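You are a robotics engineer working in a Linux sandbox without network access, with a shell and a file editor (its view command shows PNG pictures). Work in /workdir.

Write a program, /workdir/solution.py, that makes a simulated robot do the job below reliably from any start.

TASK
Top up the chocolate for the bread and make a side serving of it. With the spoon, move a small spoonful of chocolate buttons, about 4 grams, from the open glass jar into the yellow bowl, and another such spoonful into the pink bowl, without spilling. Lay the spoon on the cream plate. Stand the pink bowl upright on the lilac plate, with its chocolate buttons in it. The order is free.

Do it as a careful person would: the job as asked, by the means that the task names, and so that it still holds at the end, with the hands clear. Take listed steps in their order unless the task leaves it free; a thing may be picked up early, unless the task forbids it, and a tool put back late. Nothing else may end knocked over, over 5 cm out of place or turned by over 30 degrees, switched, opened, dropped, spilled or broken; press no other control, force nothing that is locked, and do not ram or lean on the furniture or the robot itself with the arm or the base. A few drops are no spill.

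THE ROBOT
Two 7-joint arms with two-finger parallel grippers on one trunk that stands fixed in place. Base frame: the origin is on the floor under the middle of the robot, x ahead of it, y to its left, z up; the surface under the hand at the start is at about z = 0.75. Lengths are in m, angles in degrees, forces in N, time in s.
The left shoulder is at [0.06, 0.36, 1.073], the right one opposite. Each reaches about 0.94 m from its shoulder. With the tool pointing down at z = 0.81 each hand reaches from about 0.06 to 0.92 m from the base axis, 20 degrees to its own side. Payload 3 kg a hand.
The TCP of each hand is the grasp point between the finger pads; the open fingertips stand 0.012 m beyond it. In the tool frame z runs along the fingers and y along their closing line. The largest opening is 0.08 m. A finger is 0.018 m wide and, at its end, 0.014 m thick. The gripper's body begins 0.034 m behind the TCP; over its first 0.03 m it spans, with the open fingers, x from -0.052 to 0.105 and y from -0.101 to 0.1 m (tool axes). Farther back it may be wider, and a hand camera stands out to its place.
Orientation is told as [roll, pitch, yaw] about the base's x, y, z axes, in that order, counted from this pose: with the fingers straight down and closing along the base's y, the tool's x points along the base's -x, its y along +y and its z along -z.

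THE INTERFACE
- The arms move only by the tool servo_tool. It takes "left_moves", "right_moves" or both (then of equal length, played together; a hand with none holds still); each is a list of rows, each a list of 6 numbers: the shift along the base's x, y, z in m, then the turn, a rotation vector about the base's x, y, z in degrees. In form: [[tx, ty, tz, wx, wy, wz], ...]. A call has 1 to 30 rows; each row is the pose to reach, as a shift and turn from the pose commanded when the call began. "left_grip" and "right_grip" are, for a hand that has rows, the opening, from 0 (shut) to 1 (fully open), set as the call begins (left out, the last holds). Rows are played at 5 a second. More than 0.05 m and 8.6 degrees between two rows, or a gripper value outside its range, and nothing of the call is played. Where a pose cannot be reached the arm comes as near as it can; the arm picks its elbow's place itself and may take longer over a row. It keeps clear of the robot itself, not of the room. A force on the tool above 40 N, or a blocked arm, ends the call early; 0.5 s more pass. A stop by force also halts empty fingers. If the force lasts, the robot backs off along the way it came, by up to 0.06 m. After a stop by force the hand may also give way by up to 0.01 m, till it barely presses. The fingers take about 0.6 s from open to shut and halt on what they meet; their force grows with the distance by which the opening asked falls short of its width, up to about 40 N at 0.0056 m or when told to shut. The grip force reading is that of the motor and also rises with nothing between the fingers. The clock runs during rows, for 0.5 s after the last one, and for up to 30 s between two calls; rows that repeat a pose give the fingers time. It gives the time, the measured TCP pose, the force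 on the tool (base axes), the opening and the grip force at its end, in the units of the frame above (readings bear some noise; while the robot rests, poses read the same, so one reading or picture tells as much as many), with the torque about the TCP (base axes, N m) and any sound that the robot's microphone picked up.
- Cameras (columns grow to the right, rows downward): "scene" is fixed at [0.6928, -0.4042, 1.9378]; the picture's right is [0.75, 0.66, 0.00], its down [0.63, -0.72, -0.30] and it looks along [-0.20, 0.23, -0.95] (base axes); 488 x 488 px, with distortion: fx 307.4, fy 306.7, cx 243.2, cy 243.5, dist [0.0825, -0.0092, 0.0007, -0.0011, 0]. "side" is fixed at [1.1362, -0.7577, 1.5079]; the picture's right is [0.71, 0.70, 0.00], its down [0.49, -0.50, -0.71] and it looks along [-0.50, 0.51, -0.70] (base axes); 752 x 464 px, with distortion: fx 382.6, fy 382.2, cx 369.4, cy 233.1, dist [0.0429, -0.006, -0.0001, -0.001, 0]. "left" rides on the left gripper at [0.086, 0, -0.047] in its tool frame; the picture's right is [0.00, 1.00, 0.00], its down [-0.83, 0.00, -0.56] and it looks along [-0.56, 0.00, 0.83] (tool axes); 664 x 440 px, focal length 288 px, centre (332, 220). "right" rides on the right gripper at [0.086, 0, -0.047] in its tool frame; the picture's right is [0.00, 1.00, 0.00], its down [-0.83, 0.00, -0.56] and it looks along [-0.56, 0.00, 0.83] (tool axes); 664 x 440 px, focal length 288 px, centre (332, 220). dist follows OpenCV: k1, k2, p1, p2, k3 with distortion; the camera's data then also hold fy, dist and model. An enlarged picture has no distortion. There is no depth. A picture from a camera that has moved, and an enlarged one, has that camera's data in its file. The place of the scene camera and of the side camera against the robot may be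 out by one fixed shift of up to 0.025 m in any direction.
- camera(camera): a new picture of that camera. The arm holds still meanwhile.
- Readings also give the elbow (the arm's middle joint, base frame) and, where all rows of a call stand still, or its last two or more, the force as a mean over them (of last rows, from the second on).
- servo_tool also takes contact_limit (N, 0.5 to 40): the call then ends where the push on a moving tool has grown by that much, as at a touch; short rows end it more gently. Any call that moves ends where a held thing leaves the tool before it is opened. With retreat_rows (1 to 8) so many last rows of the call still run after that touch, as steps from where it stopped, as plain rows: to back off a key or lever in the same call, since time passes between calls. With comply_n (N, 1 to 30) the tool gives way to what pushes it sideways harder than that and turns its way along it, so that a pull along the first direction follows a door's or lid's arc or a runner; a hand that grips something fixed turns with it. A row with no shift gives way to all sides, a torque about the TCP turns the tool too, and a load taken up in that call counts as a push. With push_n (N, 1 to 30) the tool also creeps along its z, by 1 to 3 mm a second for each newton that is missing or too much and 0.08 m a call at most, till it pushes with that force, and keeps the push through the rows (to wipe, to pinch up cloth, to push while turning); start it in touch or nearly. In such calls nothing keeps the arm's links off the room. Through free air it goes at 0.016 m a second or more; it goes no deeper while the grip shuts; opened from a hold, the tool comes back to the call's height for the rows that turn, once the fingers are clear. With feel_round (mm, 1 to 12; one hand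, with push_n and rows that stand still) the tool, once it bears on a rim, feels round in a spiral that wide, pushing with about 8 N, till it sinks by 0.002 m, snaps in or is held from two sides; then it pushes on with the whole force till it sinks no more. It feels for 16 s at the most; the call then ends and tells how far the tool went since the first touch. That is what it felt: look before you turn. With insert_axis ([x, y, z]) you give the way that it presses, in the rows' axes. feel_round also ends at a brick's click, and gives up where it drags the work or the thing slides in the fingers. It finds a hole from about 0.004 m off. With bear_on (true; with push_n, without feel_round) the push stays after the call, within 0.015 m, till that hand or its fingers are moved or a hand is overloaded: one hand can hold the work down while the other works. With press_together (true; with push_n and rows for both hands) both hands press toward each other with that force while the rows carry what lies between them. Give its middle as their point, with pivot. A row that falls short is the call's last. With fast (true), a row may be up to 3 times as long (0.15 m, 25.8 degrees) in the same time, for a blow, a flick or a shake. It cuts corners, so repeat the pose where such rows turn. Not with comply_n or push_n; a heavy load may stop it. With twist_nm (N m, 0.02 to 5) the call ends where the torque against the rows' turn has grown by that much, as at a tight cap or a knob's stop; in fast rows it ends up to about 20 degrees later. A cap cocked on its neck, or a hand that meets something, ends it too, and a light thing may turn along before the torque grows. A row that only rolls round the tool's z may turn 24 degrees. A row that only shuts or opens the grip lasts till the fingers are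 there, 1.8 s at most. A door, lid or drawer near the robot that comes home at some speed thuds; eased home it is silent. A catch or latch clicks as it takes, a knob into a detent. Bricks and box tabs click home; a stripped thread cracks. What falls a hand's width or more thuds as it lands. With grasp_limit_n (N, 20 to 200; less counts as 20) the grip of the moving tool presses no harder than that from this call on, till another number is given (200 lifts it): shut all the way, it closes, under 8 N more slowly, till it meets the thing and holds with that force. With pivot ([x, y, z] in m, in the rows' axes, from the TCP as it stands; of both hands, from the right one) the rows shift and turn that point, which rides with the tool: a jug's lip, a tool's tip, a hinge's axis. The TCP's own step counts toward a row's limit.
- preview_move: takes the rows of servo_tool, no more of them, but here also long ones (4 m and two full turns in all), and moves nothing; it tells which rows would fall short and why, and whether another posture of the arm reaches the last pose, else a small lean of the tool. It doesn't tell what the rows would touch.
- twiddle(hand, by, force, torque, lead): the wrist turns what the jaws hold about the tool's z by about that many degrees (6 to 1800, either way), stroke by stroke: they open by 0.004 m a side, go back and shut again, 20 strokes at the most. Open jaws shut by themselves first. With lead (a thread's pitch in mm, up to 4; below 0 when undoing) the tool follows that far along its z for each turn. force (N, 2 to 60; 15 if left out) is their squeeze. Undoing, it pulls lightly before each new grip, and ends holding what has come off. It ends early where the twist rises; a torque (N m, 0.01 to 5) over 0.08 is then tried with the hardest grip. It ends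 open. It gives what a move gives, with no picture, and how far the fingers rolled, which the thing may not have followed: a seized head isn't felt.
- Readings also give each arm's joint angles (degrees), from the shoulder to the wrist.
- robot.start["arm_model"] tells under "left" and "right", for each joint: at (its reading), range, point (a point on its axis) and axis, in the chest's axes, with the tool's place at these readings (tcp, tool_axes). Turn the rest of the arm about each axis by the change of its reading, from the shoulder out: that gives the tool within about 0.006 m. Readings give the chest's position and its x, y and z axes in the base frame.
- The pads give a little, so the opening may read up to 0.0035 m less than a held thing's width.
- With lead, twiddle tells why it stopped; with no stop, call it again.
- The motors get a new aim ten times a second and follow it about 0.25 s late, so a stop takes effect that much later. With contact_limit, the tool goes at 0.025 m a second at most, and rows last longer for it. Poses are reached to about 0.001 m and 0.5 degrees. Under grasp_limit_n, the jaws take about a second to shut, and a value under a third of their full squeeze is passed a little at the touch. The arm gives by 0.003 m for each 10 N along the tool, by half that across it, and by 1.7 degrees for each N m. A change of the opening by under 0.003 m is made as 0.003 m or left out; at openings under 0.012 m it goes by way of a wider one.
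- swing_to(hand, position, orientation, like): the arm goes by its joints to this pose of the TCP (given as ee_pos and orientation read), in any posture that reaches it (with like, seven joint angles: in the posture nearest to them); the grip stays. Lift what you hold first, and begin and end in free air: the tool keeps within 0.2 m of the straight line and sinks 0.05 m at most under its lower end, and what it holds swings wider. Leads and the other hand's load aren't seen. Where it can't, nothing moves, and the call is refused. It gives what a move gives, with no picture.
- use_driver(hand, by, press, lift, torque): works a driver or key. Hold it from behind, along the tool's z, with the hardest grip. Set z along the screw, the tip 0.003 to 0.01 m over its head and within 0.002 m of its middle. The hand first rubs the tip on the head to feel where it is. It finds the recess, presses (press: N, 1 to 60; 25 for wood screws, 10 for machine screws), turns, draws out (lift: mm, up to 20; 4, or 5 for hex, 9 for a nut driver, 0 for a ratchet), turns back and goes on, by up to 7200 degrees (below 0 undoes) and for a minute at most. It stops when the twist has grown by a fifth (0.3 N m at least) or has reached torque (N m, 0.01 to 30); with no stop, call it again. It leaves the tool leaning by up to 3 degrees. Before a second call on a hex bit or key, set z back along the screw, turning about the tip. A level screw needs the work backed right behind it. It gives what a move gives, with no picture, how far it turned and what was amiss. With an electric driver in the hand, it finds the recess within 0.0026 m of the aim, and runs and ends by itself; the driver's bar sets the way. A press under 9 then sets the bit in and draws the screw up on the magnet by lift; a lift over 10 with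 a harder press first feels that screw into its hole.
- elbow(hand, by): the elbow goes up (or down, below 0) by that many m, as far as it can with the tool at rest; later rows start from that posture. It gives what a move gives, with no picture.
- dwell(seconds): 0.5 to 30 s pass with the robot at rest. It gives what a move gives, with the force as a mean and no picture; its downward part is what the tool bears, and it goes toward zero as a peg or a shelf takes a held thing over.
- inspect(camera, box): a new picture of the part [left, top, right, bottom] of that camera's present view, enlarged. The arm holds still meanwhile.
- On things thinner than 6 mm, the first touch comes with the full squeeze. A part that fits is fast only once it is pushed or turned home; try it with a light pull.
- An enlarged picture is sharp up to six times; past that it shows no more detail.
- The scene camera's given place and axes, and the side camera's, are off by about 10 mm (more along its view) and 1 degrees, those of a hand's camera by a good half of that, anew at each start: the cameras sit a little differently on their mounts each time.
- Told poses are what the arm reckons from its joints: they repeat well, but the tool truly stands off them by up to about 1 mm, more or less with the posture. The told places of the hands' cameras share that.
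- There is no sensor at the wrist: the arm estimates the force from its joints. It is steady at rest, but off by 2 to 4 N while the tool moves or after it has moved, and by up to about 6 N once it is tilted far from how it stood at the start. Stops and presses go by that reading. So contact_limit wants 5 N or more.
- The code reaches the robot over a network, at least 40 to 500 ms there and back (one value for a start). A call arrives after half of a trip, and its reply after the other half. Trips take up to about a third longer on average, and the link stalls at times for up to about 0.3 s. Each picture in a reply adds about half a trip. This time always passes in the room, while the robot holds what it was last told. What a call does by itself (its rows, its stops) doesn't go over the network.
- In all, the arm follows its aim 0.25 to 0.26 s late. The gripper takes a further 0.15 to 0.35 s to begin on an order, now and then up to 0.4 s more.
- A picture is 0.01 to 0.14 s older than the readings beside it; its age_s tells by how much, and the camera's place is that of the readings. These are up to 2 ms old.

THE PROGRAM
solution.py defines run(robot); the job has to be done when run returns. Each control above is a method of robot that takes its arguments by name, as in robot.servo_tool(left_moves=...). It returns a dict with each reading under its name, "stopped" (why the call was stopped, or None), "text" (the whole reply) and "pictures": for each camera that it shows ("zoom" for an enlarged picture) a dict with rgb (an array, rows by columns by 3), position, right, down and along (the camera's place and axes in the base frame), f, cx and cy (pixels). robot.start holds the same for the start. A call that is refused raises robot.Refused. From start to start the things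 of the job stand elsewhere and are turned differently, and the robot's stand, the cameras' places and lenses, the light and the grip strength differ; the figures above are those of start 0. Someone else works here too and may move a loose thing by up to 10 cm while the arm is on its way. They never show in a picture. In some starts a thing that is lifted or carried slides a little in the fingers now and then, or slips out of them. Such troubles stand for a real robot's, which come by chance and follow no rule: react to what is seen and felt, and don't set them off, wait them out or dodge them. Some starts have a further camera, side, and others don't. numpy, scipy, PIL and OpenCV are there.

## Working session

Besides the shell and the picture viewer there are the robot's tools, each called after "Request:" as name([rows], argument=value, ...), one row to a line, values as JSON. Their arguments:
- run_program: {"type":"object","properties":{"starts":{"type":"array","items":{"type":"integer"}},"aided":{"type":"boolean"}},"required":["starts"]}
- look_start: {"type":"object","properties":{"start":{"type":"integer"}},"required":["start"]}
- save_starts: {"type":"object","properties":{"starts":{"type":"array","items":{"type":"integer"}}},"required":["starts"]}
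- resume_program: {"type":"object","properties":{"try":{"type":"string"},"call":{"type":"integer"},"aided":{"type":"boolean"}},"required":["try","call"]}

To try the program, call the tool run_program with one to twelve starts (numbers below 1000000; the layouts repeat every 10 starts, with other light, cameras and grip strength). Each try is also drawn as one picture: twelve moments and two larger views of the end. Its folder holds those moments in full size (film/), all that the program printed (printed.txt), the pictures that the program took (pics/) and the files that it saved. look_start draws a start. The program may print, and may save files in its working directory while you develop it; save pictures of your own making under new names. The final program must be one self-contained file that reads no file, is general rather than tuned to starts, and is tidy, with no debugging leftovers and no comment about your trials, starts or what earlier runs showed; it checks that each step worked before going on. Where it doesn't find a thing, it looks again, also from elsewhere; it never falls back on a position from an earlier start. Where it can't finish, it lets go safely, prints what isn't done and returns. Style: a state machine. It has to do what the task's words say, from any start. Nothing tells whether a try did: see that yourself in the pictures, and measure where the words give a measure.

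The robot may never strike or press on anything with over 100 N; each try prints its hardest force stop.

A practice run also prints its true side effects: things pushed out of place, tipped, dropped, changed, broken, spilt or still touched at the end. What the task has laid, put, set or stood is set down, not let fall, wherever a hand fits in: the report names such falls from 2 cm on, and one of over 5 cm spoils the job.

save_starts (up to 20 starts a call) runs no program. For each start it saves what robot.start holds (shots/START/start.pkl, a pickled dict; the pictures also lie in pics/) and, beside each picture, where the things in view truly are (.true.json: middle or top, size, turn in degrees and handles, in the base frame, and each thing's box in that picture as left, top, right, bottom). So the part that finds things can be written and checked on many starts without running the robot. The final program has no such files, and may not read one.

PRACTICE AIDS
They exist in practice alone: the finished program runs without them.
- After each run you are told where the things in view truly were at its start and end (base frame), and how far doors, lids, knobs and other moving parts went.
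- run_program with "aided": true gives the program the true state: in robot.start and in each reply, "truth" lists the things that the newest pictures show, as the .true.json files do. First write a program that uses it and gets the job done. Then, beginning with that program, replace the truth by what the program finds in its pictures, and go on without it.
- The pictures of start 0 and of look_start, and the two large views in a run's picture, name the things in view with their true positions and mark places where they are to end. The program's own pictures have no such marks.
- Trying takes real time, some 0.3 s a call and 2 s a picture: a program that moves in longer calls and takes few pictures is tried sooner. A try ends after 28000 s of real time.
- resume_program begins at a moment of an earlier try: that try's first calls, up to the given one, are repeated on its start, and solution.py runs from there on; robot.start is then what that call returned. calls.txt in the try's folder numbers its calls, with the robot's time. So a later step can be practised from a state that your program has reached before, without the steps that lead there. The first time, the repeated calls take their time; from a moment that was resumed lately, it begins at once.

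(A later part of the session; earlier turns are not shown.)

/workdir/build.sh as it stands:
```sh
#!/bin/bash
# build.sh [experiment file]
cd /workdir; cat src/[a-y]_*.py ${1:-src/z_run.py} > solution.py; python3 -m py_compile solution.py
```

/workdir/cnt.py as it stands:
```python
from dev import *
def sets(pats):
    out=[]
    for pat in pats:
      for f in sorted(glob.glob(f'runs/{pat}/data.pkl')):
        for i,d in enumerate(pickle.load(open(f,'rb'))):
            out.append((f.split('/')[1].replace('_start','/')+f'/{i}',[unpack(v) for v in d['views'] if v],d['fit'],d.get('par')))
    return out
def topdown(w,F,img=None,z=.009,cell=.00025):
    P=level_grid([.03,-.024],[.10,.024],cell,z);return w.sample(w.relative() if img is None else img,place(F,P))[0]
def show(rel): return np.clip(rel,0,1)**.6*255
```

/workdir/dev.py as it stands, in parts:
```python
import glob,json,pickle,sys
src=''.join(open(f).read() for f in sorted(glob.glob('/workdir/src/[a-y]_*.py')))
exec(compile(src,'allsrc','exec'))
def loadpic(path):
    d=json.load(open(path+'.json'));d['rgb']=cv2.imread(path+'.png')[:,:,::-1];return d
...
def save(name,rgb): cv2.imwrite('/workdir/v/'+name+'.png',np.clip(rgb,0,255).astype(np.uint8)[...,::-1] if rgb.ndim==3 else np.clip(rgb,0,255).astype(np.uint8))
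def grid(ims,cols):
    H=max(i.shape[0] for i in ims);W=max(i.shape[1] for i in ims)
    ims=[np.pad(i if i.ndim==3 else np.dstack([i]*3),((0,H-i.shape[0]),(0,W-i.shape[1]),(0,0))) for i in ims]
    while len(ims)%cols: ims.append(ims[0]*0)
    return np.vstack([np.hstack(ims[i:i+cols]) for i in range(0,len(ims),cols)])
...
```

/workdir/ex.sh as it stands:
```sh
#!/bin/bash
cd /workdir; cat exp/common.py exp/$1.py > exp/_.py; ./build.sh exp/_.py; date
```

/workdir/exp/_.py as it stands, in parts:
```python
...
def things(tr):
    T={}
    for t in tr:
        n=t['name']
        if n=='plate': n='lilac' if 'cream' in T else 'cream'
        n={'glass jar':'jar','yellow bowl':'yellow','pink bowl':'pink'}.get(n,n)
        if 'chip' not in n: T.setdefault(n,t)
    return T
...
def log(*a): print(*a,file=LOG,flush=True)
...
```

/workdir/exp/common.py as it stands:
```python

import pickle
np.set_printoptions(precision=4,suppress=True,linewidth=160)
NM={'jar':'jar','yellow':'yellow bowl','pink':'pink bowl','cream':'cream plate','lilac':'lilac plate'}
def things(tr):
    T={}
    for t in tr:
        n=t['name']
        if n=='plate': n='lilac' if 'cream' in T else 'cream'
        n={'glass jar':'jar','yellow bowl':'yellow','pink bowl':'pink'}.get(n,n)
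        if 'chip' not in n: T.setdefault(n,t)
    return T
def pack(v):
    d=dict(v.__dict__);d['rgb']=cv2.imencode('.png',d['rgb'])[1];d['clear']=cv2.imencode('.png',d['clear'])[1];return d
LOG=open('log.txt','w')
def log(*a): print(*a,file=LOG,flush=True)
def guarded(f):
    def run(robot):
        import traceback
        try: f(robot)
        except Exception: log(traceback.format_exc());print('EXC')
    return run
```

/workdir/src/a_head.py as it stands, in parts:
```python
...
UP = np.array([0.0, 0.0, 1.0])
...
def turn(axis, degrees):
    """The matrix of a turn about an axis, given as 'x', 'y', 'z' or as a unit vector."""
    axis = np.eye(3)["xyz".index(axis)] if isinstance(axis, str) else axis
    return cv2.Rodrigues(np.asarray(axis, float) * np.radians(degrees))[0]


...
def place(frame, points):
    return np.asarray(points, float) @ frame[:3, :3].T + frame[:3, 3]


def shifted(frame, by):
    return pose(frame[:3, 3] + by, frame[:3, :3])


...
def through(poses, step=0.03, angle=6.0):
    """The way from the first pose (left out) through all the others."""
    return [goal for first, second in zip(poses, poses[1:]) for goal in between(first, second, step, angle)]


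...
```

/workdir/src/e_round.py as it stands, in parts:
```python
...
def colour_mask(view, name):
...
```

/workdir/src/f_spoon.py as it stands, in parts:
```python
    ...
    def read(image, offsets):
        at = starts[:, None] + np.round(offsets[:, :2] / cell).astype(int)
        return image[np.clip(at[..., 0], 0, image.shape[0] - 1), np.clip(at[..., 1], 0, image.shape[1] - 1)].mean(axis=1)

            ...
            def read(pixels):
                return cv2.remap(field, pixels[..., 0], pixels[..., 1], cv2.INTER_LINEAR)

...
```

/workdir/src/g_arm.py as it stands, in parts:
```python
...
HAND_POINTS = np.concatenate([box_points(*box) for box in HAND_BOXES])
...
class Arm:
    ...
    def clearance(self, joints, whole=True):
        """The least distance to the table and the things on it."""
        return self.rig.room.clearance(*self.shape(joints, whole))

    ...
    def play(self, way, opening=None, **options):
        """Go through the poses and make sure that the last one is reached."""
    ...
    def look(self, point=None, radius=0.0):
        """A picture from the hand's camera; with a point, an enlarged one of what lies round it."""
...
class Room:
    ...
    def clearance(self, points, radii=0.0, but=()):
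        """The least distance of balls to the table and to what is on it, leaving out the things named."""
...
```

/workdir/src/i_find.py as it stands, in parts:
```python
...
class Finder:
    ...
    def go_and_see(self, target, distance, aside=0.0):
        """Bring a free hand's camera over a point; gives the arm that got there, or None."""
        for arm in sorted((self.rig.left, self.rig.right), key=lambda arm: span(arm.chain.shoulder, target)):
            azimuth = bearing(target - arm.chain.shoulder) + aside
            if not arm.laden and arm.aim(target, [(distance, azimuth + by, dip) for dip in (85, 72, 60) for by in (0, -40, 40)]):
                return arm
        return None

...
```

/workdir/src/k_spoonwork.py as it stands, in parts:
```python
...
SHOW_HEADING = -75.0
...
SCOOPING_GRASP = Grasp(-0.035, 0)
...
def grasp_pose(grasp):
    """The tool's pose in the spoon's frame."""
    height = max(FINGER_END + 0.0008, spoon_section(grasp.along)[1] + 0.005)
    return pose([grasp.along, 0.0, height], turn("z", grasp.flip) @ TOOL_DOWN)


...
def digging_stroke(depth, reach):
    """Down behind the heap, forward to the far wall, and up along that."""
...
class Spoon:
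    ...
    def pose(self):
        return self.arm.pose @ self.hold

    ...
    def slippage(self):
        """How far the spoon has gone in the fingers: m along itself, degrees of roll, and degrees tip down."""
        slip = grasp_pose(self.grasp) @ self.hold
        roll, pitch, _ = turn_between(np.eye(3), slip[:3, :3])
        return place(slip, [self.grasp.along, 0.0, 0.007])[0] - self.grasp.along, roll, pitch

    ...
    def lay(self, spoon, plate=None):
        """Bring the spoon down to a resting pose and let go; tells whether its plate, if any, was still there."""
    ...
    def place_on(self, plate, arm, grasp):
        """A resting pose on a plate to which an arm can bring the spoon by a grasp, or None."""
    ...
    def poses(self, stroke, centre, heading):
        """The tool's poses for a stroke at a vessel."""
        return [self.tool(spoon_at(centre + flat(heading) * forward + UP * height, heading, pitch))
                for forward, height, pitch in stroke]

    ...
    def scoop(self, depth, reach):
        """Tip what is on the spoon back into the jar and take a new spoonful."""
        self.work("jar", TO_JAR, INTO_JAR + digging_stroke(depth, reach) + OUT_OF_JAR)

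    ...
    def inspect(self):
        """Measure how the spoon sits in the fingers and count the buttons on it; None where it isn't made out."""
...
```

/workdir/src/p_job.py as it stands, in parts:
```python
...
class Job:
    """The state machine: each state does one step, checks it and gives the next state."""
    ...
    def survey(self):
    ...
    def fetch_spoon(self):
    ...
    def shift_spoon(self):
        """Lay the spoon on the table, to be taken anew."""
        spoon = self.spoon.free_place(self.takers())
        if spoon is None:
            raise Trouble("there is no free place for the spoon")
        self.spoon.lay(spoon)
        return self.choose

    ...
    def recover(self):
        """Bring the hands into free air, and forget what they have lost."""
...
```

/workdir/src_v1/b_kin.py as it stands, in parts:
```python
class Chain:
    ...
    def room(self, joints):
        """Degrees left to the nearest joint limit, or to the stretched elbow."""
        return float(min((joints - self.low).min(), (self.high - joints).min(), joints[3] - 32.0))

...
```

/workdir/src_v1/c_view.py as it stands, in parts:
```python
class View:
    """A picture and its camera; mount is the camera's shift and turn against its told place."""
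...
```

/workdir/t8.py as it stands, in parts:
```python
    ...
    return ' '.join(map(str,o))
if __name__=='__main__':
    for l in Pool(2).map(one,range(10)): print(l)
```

View /workdir/v/a.png

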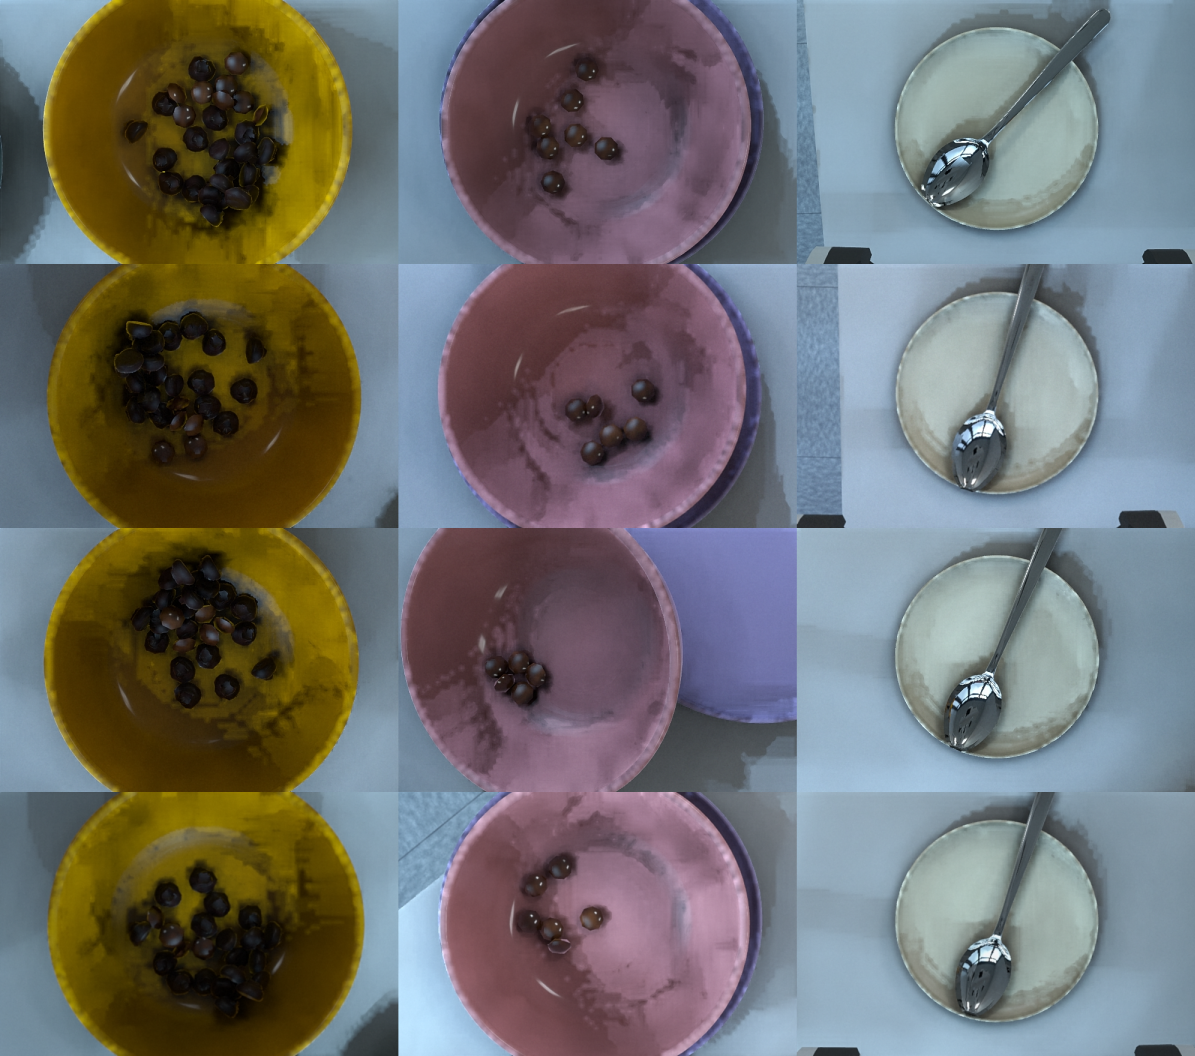

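```bash
cd /workdir && grep -rIl "gram\| g of\|spil" runs/*/*.txt 2>/dev/null | head; ls runs/014_start5 runs/006_start2; cat > t4.py <<'E'
from cnt import *
import sys
S=[s for s in sets(sys.argv[2:]) if s[3]]
ims=[]
for i,(n,V,F,par) in enumerate(S):
    row=[np.ascontiguousarray(show(topdown(w,F,cell=.00025)))[30:] for w in V]
    cv2.putText(row[0],n[4:]+':'+str(par),(2,16),0,.55,(255,0,0),2)
    while len(row)<3: row.append(row[0]*0)
    ims+=row[:3]
save(sys.argv[1],grid(ims,9))
E
python3 t4.py a '014*t0' '014*t1'; python3 t4.py b '014*t4' '014*t5'
```

```text
runs/006_start2:
calls.txt
film
film.png
pics
printed.txt
solution.py

runs/014_start5:
calls.txt
data.pkl
end.png
film
film.png
log.txt
pics
printed.txt
solution.py
```

View /workdir/v/a.png

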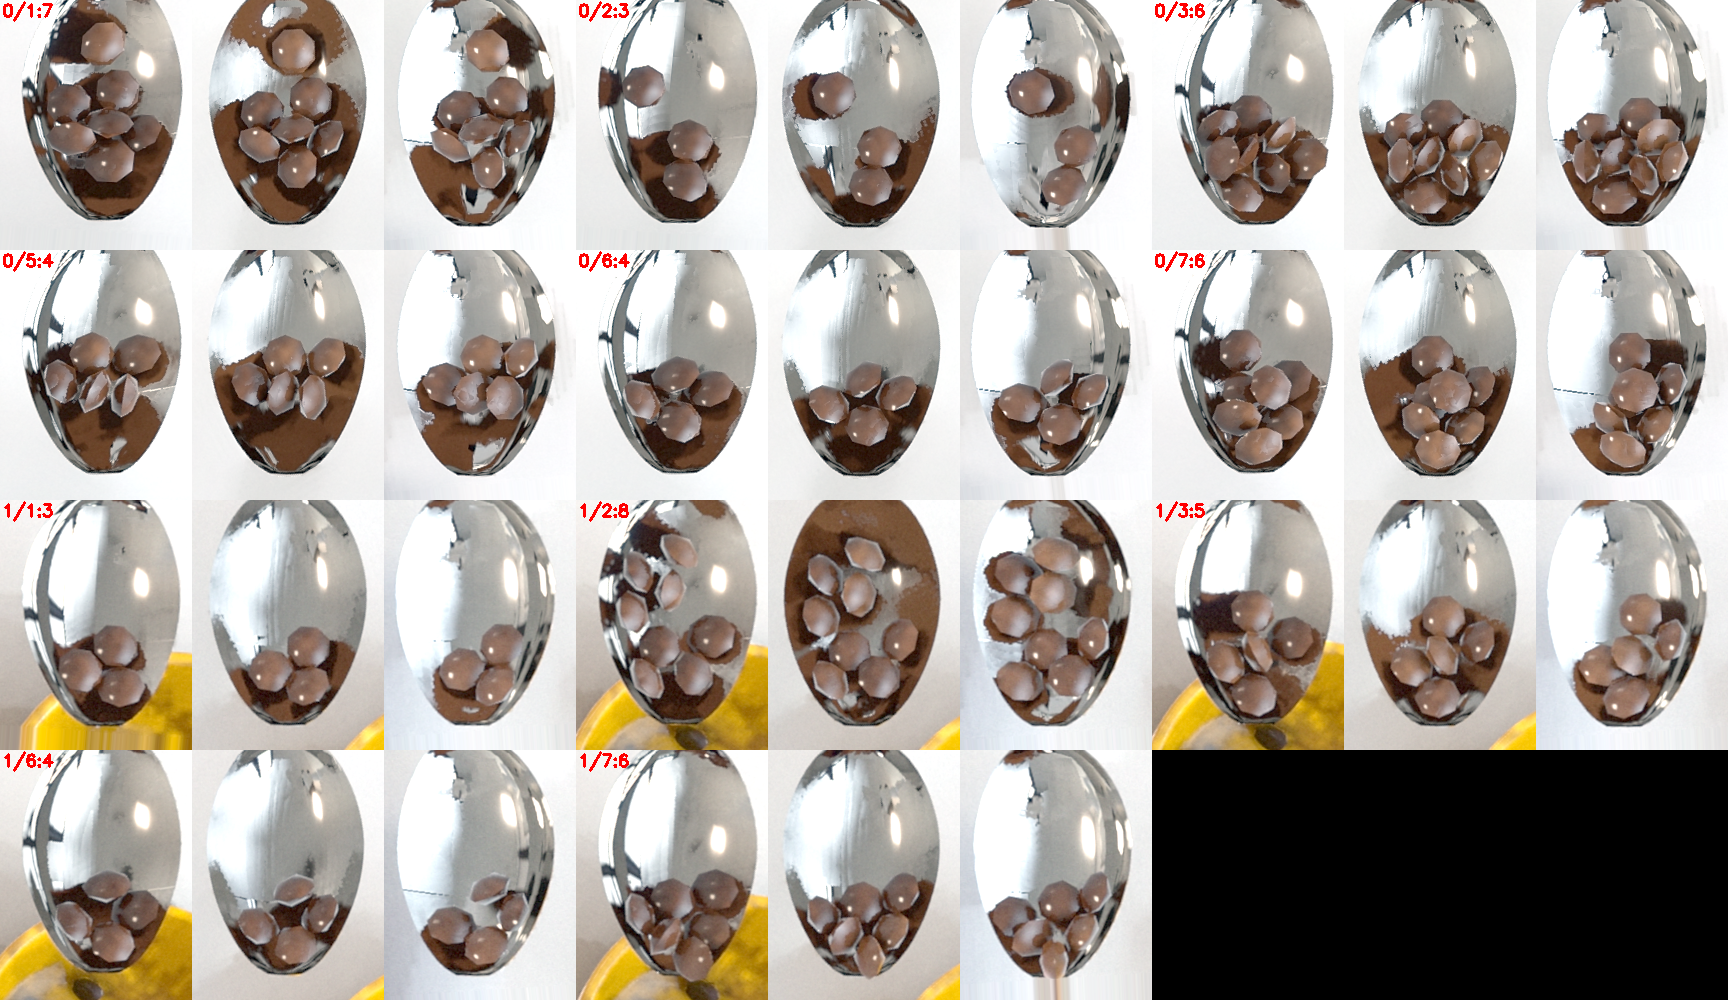

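View /workdir/v/b.png

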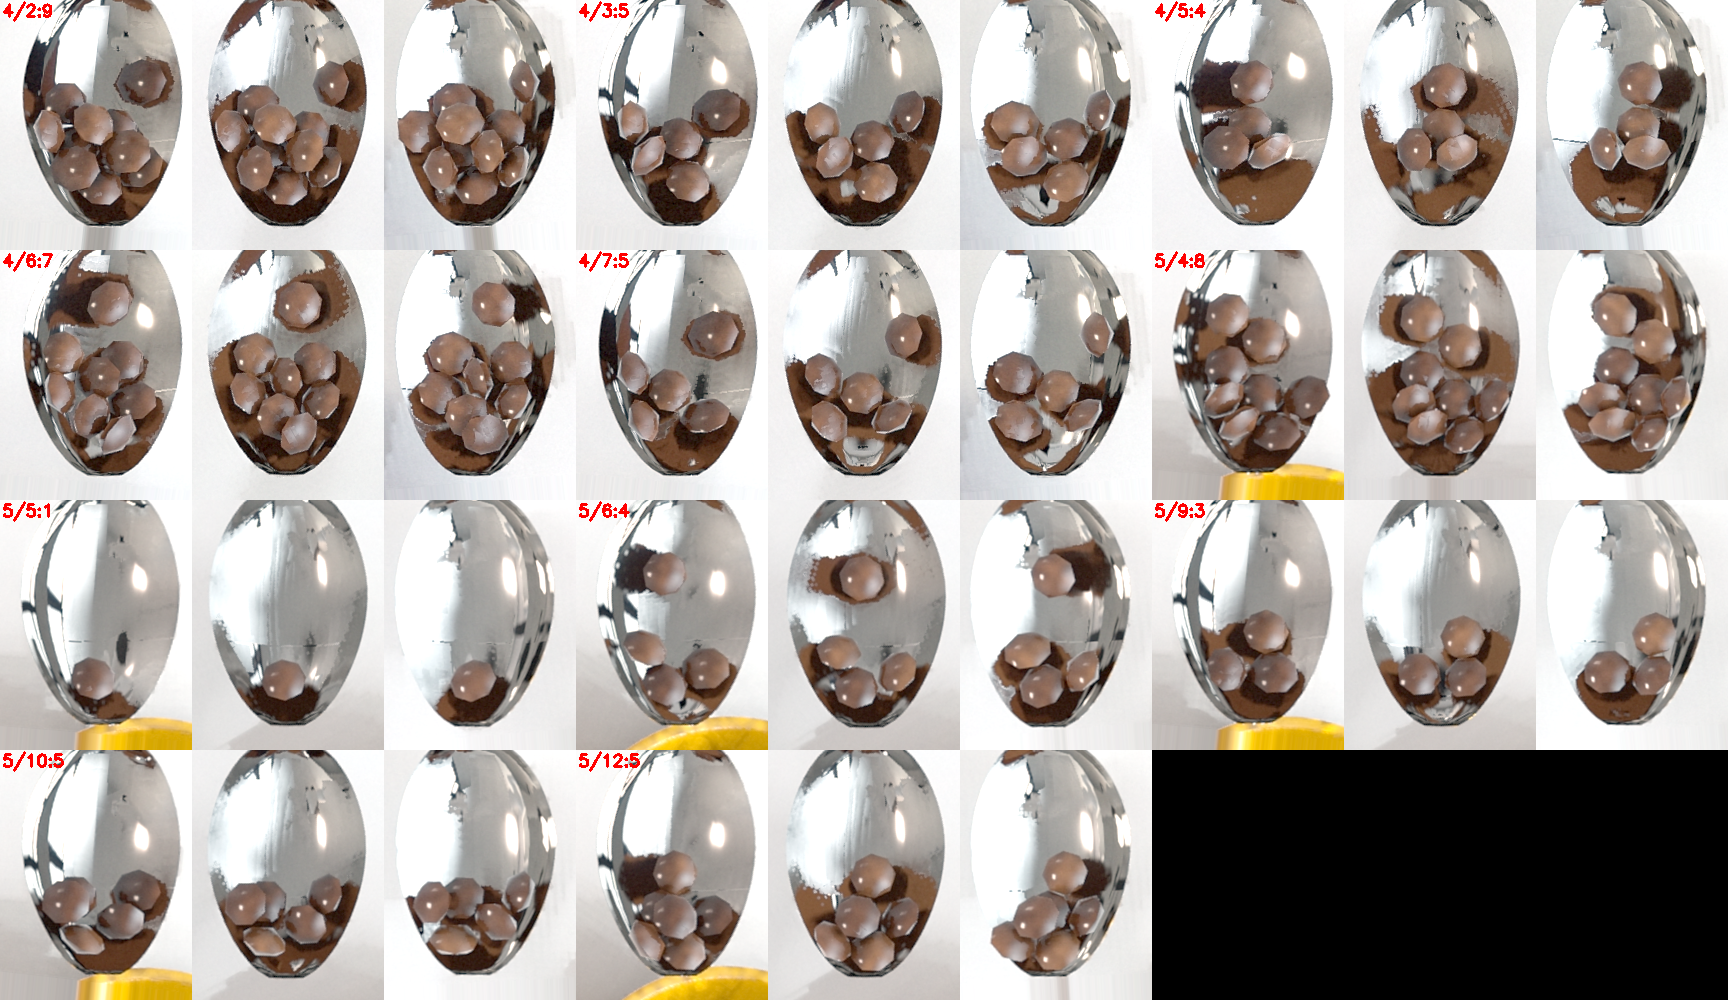

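```bash
cd /workdir && cat > exp/e9.py <<'E'
@guarded
def run(robot):
    job=Job(robot);job.survey();log('mount',job.rig.left.mount,job.rig.right.mount,job.room.things);sp=job.spoon
    while not (sp.arm and sp.grasp==SCOOPING_GRASP and sp.arm.side=='left'):
        try: job.shift_spoon() if sp.arm else job.fetch_spoon()
        except Trouble: job.recover()
    sp.inspect();ims=[]
    for k in range(3):
        sp.scoop(.013,.04);log(sp.inspect())
        c=np.array([.47+.04*k,.30-.05*k,.75]);L=sp.arm;L.laden=True
        st=[(0,.15,0),(0,.03,10),(0,.014,30),(0,.012,50),(0,.012,80),(0,.012,80),(0,.03,80),(0,.15,0)]
        L.play(through([L.pose]+sp.poses(st,c,-90),.02,4));log(sp.inspect())
    L.laden=False;sp.lay(sp.place_on('cream plate',L,SCOOPING_GRASP));a=job.finder.go_and_see(np.array([.51,.24,.75]),.3);cv2.imwrite('end.png',a.look().rgb[...,::-1])
E
./ex.sh e9; grep -n "camera\|inspect" runs/014_start5/calls.txt | head -40 | cut -c1-60 | tr '\n' ';'
```

```text
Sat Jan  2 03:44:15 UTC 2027
2:2 1.9 s camera;4:4 4.6 s camera;6:6 8.0 s camera;8:8 11.1 s camera;10:10 15.3 s camera;14:14 22.1 s camera;18:18 31.0 s camera;21:21 34.3 s camera;25:25 38.6 s camera;29:29 45.4 s camera;33:33 50.4 s camera;37:37 54.9 s camera;39:39 57.4 s camera;44:44 66.4 s camera;47:47 70.2 s camera;49:49 73.3 s camera;50:50 73.6 s inspect;54:54 83.8 s camera;55:55 84.1 s inspect;74:74 117.3 s camera;75:75 117.6 s inspect;77:77 121.0 s camera;79:79 123.6 s camera;80:80 124.0 s inspect;83:83 128.1 s camera;84:84 128.4 s inspect;106:106 160.4 s camera;107:107 160.7 s inspect;110:110 165.0 s camera;111:111 165.2 s inspect;125:125 186.9 s inspect;127:127 192.8 s inspect;129:129 199.8 s inspect;144:144 230.7 s camera;145:145 231.2 s inspect;147:147 233.2 s camera;149:149 235.7 s camera;150:150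 236.2 s inspect;154:154 243.9 s camera;155:155 244.2 s inspect;
```

Request:
run_program(starts=[5])

```text
start 5: the program ran to its end; ended at 164 s after 98 calls; force stops 0; side effects: spoon is still touched; picture: runs/015_start5/film.png
truly, at the start (base frame, m): spoon middle [0.342, 0.181, 0.759], turned -79.0 degrees; glass jar middle [0.703, 0.314, 0.804], turned 52.0 degrees; yellow bowl middle [0.61, 0.012, 0.775], turned 59.0 degrees; pink bowl middle [0.388, -0.092, 0.775], turned -95.0 degrees; plate middle [0.458, -0.313, 0.759], turned 154.0 degrees; plate middle [0.767, -0.453, 0.759], turned 3.0 degrees; chocolate chip middle [0.74, 0.073, 0.777], turned -166.0 degrees; chocolate chip middle [0.756, 0.078, 0.777], turned 117.0 degrees; chocolate chip middle [0.751, 0.071, 0.779], turned -147.0 degrees; chocolate chip middle [0.772, 0.086, 0.777], turned 97.0 degrees; chocolate chip middle [0.633, 0.035, 0.76], turned 128.0 degrees; chocolate chip middle [0.644, 0.015, 0.773], turned 124.0 degrees; chocolate chip middle [0.773, 0.111, 0.765], turned 127.0 degrees; chocolate chip middle [0.621, 0.03, 0.759], turned 21.0 degrees; chocolate chip middle [0.63, 0.026, 0.762], turned -55.0 degrees; chocolate chip middle [0.725, 0.058, 0.766], turned 155.0 degrees
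truly, at the end (base frame, m): spoon middle [0.513, 0.134, 0.915], turned -75.0 degrees; glass jar middle [0.703, 0.314, 0.804], turned 52.0 degrees; yellow bowl middle [0.61, 0.012, 0.775], turned 59.0 degrees; pink bowl middle [0.388, -0.092, 0.775], turned -95.0 degrees; plate middle [0.458, -0.313, 0.759], turned 154.0 degrees; plate middle [0.767, -0.453, 0.759], turned 3.0 degrees; chocolate chip middle [0.594, 0.021, 0.759], turned 0.0 degrees; chocolate chip middle [0.608, 0.02, 0.759], turned 55.0 degrees; chocolate chip middle [0.621, 0.03, 0.759], turned 21.0 degrees; chocolate chip middle [0.633, 0.035, 0.76], turned 128.0 degrees; chocolate chip middle [0.63, 0.026, 0.762], turned -55.0 degrees; chocolate chip middle [0.594, 0.003, 0.759], turned 59.0 degrees; chocolate chip middle [0.624, 0.016, 0.759], turned 117.0 degrees; chocolate chip middle [0.613, 0.009, 0.759], turned -30.0 degrees; chocolate chip middle [0.644, 0.015, 0.773], turned 124.0 degrees; chocolate chip middle [0.636, 0.012, 0.769], turned -145.0 degrees
EXC
```

```bash
cd /workdir && cat runs/015_start5/log.txt | tail -22; tail -12 runs/015_start5/calls.txt | cut -c1-200; python3 - <<'E'
from dev import *
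fs=sorted(glob.glob('runs/015_start5/pics/*zoom.png'))
print(fs)
save('a',grid([cv2.resize(cv2.imread(f)[...,::-1],None,fx=.75,fy=.75,interpolation=cv2.INTER_AREA) for f in fs],3))
E
```

```text
mount [-0.004  -0.0031  0.0024  0.0018  0.0003 -0.0007] [ 0.0012 -0.0015 -0.0028  0.0001  0.009   0.0037] {'jar': array([0.7033, 0.3131, 0.75  ]), 'yellow bowl': array([0.6105, 0.0105, 0.75  ]), 'pink bowl': array([ 0.3874, -0.0918,  0.75  ]), 'cream plate': array([ 0.4574, -0.3129,  0.75  ]), 'lilac plate': array([ 0.7664, -0.4532,  0.75  ])}
Traceback (most recent call last):
  File "solution.py", line 1716, in run
    try: f(robot)
         ~^^^^^^^
  File "solution.py", line 1727, in run
    sp.scoop(.013,.04);log(sp.inspect())
    ~~~~~~~~^^^^^^^^^^
  File "solution.py", line 1297, in scoop
    self.work("jar", TO_JAR, INTO_JAR + digging_stroke(depth, reach) + OUT_OF_JAR)
    ~~~~~~~~~^^^^^^^^^^^^^^^^^^^^^^^^^^^^^^^^^^^^^^^^^^^^^^^^^^^^^^^^^^^^^^^^^^^^^
  File "solution.py", line 1281, in work
    heading = self.approach(name, stroke[::2] + stroke[-1:])
  File "solution.py", line 1267, in approach
    raise Trouble(f"the spoon can't get into the {name}")
<run_path>.Trouble: the spoon can't get into the jar

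86 140.1 s servo_tool
87 141.9 s servo_tool
88 143.9 s servo_tool
89 144.7 s servo_tool
90 147.8 s swing_to
91 148.6 s servo_tool
92 151.4 s swing_to
93 151.4 s inspect
94 157.2 s swing_to
95 157.2 s inspect
96 164.1 s swing_to
97 164.2 s inspect
['runs/015_start5/pics/056_zoom.png', 'runs/015_start5/pics/063_zoom.png', 'runs/015_start5/pics/091_zoom.png', 'runs/015_start5/pics/099_zoom.png', 'runs/015_start5/pics/115_zoom.png', 'runs/015_start5/pics/118_zoom.png', 'runs/015_start5/pics/120_zoom.png']
```

View /workdir/v/a.png

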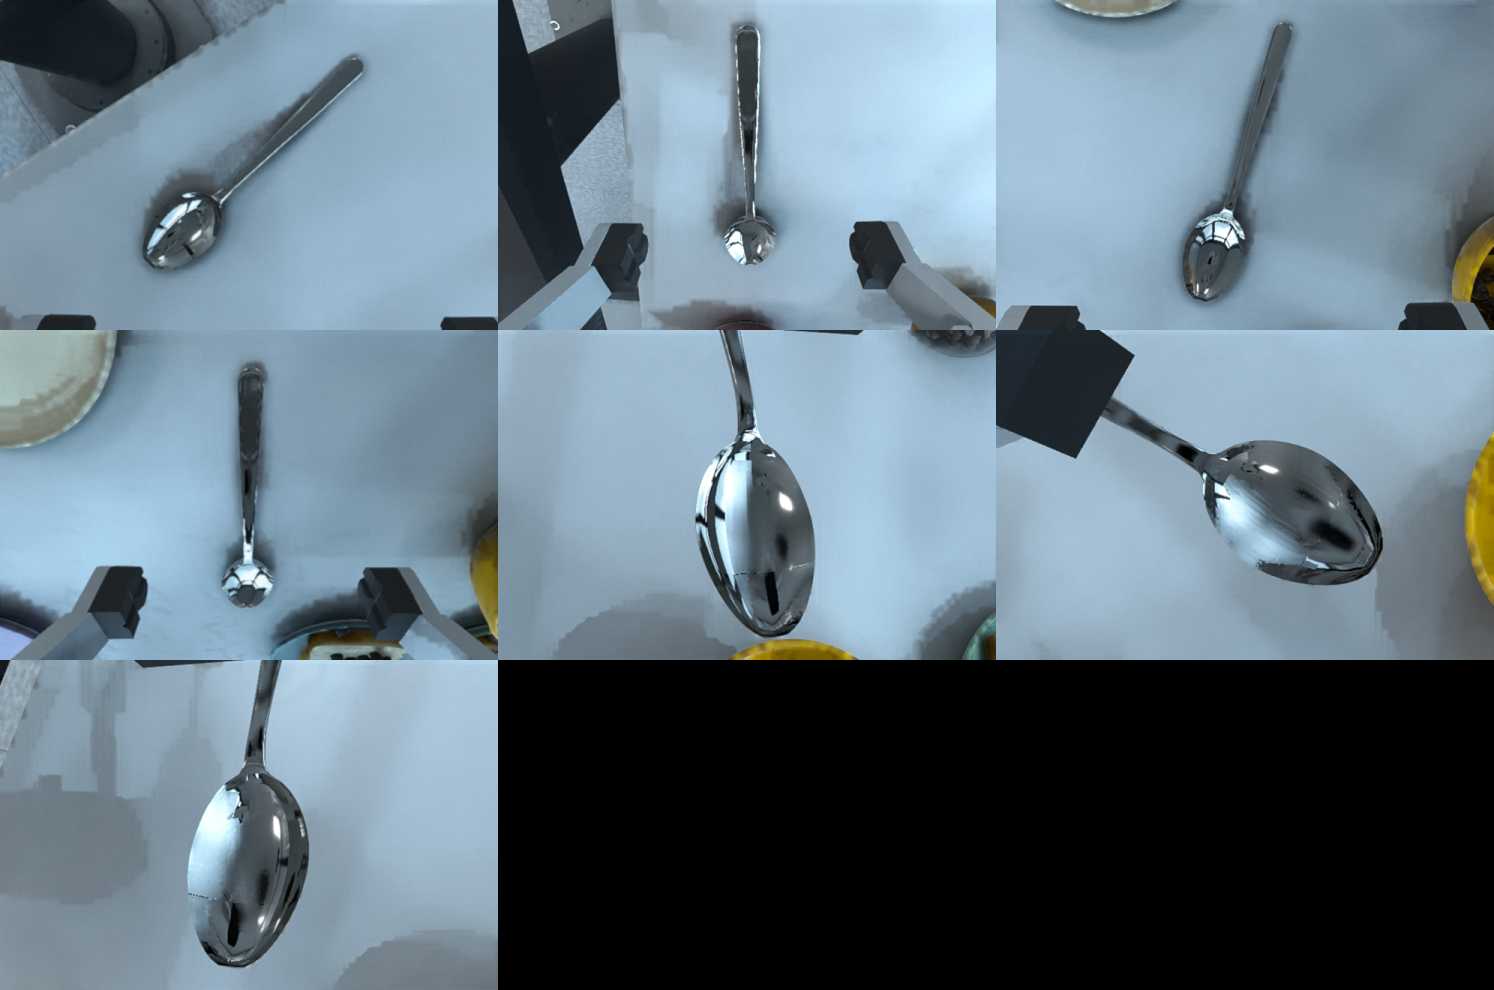

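```bash
cd /workdir && cat > sub.py <<'E'
def sub(path, old, new, count=1):
    path={'A':'a_head','B':'b_kin','C':'c_view','E':'e_round','F':'f_spoon','G':'g_arm','H':'h_count','I':'i_find','K':'k_spoonwork','M':'m_bowl','P':'p_job'}.get(path) and '/workdir/src/'+{'A':'a_head','B':'b_kin','C':'c_view','E':'e_round','F':'f_spoon','G':'g_arm','H':'h_count','I':'i_find','K':'k_spoonwork','M':'m_bowl','P':'p_job'}[path]+'.py' or path
    s=open(path).read(); assert s.count(old)>=1, (path, old); open(path,'w').write(s.replace(old,new,count))
E
python3 - <<'E'
from sub import sub
sub('K','''        """Tip what is on the spoon back into the jar and take a new spoonful."""
''','''        """Tip what is on the spoon back into the jar and take a new spoonful, no deeper than the hand clears the rim."""
        for depth in np.arange(depth, 0.03, 0.001):
            way = self.poses(digging_stroke(depth, reach), self.room.things["jar"], SHOW_HEADING)
            if min(self.room.clearance(place(tool, HAND_POINTS)) for tool in way) > 0.002:
                break
''')
sub('K','''        grasp, lean = grasp_pose(self.grasp), np.clip(self.slippage()[2], 0.0, 12.0)
        return shifted(spoon @ pose(grasp[:3, 3], turn("y", -lean) @ grasp[:3, :3]), UP * (0.0015 + lean / 6000))
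''','''        grasp, (roll, pitch) = grasp_pose(self.grasp), np.clip(self.slippage()[1:], [-7.0, 0.0], [7.0, 12.0])
        leaning = pose(grasp[:3, 3], turn("x", -roll) @ turn("y", -pitch) @ grasp[:3, :3])
        return shifted(spoon @ leaning, UP * (0.0015 + abs(roll) / 4000 + pitch / 6000))
''')
sub('K','it leans to make up for some sagging','it leans to make up for some slippage')
E
./ex.sh e9
```

```text
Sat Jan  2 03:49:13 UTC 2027
```

Request:
run_program(starts=[1], aided=true)

```text
start 1: the program ran to its end; ended at 365 s after 156 calls; force stops 0; side effects: spilled 9 ml or g; something was spilt; picture: runs/016_start1/film.png
truly, at the start (base frame, m): spoon middle [0.406, 0.185, 0.759], turned -21.0 degrees; glass jar middle [0.64, 0.45, 0.804], turned 99.0 degrees; yellow bowl middle [0.606, 0.037, 0.775], turned -90.0 degrees; pink bowl middle [0.353, 0.005, 0.775], turned 24.0 degrees; plate middle [0.435, -0.343, 0.759], turned -14.0 degrees; plate middle [0.851, -0.228, 0.759], turned 88.0 degrees; chocolate chip middle [0.74, 0.123, 0.777], turned -166.0 degrees; chocolate chip middle [0.756, 0.128, 0.777], turned 117.0 degrees; chocolate chip middle [0.751, 0.121, 0.779], turned -147.0 degrees; chocolate chip middle [0.772, 0.136, 0.777], turned 97.0 degrees; chocolate chip middle [0.763, 0.118, 0.777], turned 141.0 degrees; chocolate chip middle [0.725, 0.108, 0.766], turned 155.0 degrees; chocolate chip middle [0.742, 0.097, 0.777], turned 85.0 degrees; chocolate chip middle [0.753, 0.107, 0.777], turned 18.0 degrees; chocolate chip middle [0.773, 0.161, 0.765], turned 127.0 degrees; chocolate chip middle [0.773, 0.117, 0.779], turned 137.0 degrees
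truly, at the end (base frame, m): spoon middle [0.424, -0.331, 0.772], turned -45.0 degrees; glass jar middle [0.64, 0.448, 0.804], turned 100.0 degrees; yellow bowl middle [0.606, 0.037, 0.775], turned -90.0 degrees; pink bowl middle [0.353, 0.005, 0.775], turned 24.0 degrees; plate middle [0.439, -0.346, 0.759], turned -16.0 degrees; plate middle [0.851, -0.228, 0.759], turned 88.0 degrees; chocolate chip middle [0.602, 0.067, 0.76], turned -33.0 degrees; chocolate chip middle [0.578, 0.047, 0.76], turned -50.0 degrees; chocolate chip middle [0.615, 0.053, 0.759], turned -90.0 degrees; chocolate chip middle [0.568, 0.025, 0.767], turned -122.0 degrees; chocolate chip middle [0.577, 0.036, 0.76], turned 175.0 degrees; chocolate chip middle [0.576, 0.028, 0.764], turned -18.0 degrees; chocolate chip middle [0.584, 0.023, 0.769], turned 67.0 degrees; chocolate chip middle [0.578, 0.016, 0.773], turned -26.0 degrees; chocolate chip middle [0.588, 0.023, 0.759], turned -129.0 degrees; chocolate chip middle [0.74, 0.123, 0.777], turned -166.0 degrees
```

```bash
cd /workdir && tail -7 runs/016_start1/log.txt
```

```text
mount [-0.0007 -0.0025 -0.0023  0.002   0.0035 -0.0053] [ 0.0085  0.0002 -0.0038  0.0002 -0.0007  0.0123] {'jar': array([0.6396, 0.4489, 0.75  ]), 'yellow bowl': array([0.6043, 0.0359, 0.75  ]), 'pink bowl': array([0.3529, 0.005 , 0.75  ]), 'cream plate': array([ 0.4344, -0.3432,  0.75  ]), 'lilac plate': array([ 0.8508, -0.228 ,  0.75  ])}
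4
0
5
0
3
0
```

View /workdir/runs/016_start1/end.png

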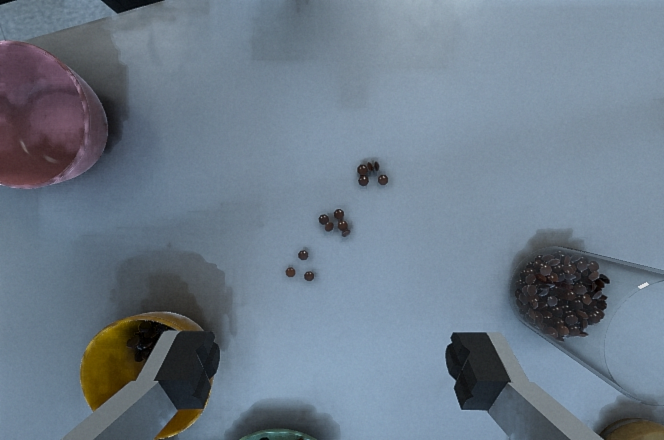

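```bash
cd /workdir && python3 - <<'E'
from dev import *
im=cv2.imread('runs/016_start1/end.png')[145:295,270:410,::-1]
save('a',cv2.resize(np.clip(im*1.7,0,255),None,fx=5,fy=5,interpolation=cv2.INTER_CUBIC))
E
```

```text
(no output)
```

View /workdir/v/a.png

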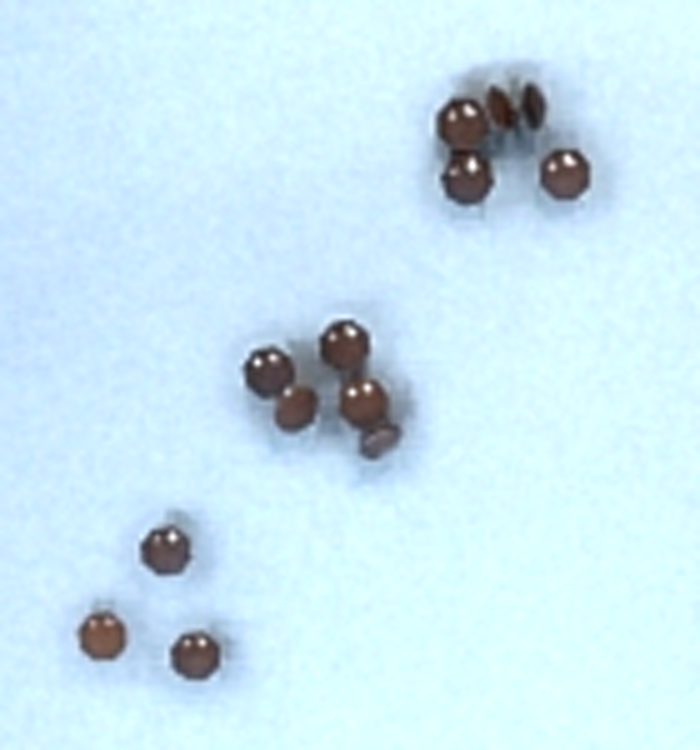

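```bash
cd /workdir && cat > pic.py <<'E'
from dev import *
def pics(run,t0,t1,kind=('left','right','zoom')):
    """pictures of a run taken between two robot times"""
    calls=[l.split() for l in open(f'runs/{run}/calls.txt') if l[0].isdigit()]
    shots=[float(c[1]) for c in calls if c[3] in('camera','inspect')]
    fs=[f[:-4] for f in sorted(glob.glob(f'runs/{run}/pics/*.png'),key=lambda f:int(f.split('/')[-1].split('_')[0])) if '/000_' not in f]
    assert len(fs)==len(shots),(len(fs),len(shots))
    return [(t,f) for t,f in zip(shots,fs) if t0<=t<=t1 and f.split('_')[-1] in kind]
def white(run,k): return View(loadpic(f'runs/{run}/pics/000_{k}')).white
if __name__=='__main__':
    run,t0,t1=sys.argv[1],float(sys.argv[2]),float(sys.argv[3]);sc=float(sys.argv[4]) if len(sys.argv)>4 else .6
    ims=[]
    for t,f in pics(run,t0,t1):
        im=cv2.resize(cv2.imread(f+'.png')[...,::-1],None,fx=sc,fy=sc,interpolation=cv2.INTER_AREA);cv2.putText(im,f'{t} '+f.split('/')[-1],(4,16),0,.5,(255,255,0),1);ims.append(im)
    save('a',grid(ims,int(2.6/sc)))
E
cat > t9.py <<'E'
from pic import *
ims=[]
for run,t0,t1 in(('014_start4',612,627.5),('014_start0',545,567.5),('014_start5',985,1000.5)):
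    P=pics(run,t0,t1);print(P)
    for t,f in P[-4:]:
        w=View(loadpic(f),None,white(run,'right'));im=w.rgb.copy();m=colour_mask(w,'lilac plate');im[m&(np.indices(m.shape).sum(0)%4==0)]=(255,255,0)
        ims.append(cv2.resize(im,None,fx=.6,fy=.6,interpolation=cv2.INTER_AREA))
    while len(ims)%4: ims.append(ims[0]*0)
save('a',grid(ims,4))
E
python3 t9.py
```

```text
[(618.8, 'runs/014_start4/pics/325_right'), (621.5, 'runs/014_start4/pics/327_right'), (627.0, 'runs/014_start4/pics/330_right')]
[(545.1, 'runs/014_start0/pics/278_right'), (546.5, 'runs/014_start0/pics/280_right'), (564.7, 'runs/014_start0/pics/289_right'), (566.7, 'runs/014_start0/pics/291_right')]
[(998.4, 'runs/014_start5/pics/539_right'), (999.8, 'runs/014_start5/pics/541_right')]
```

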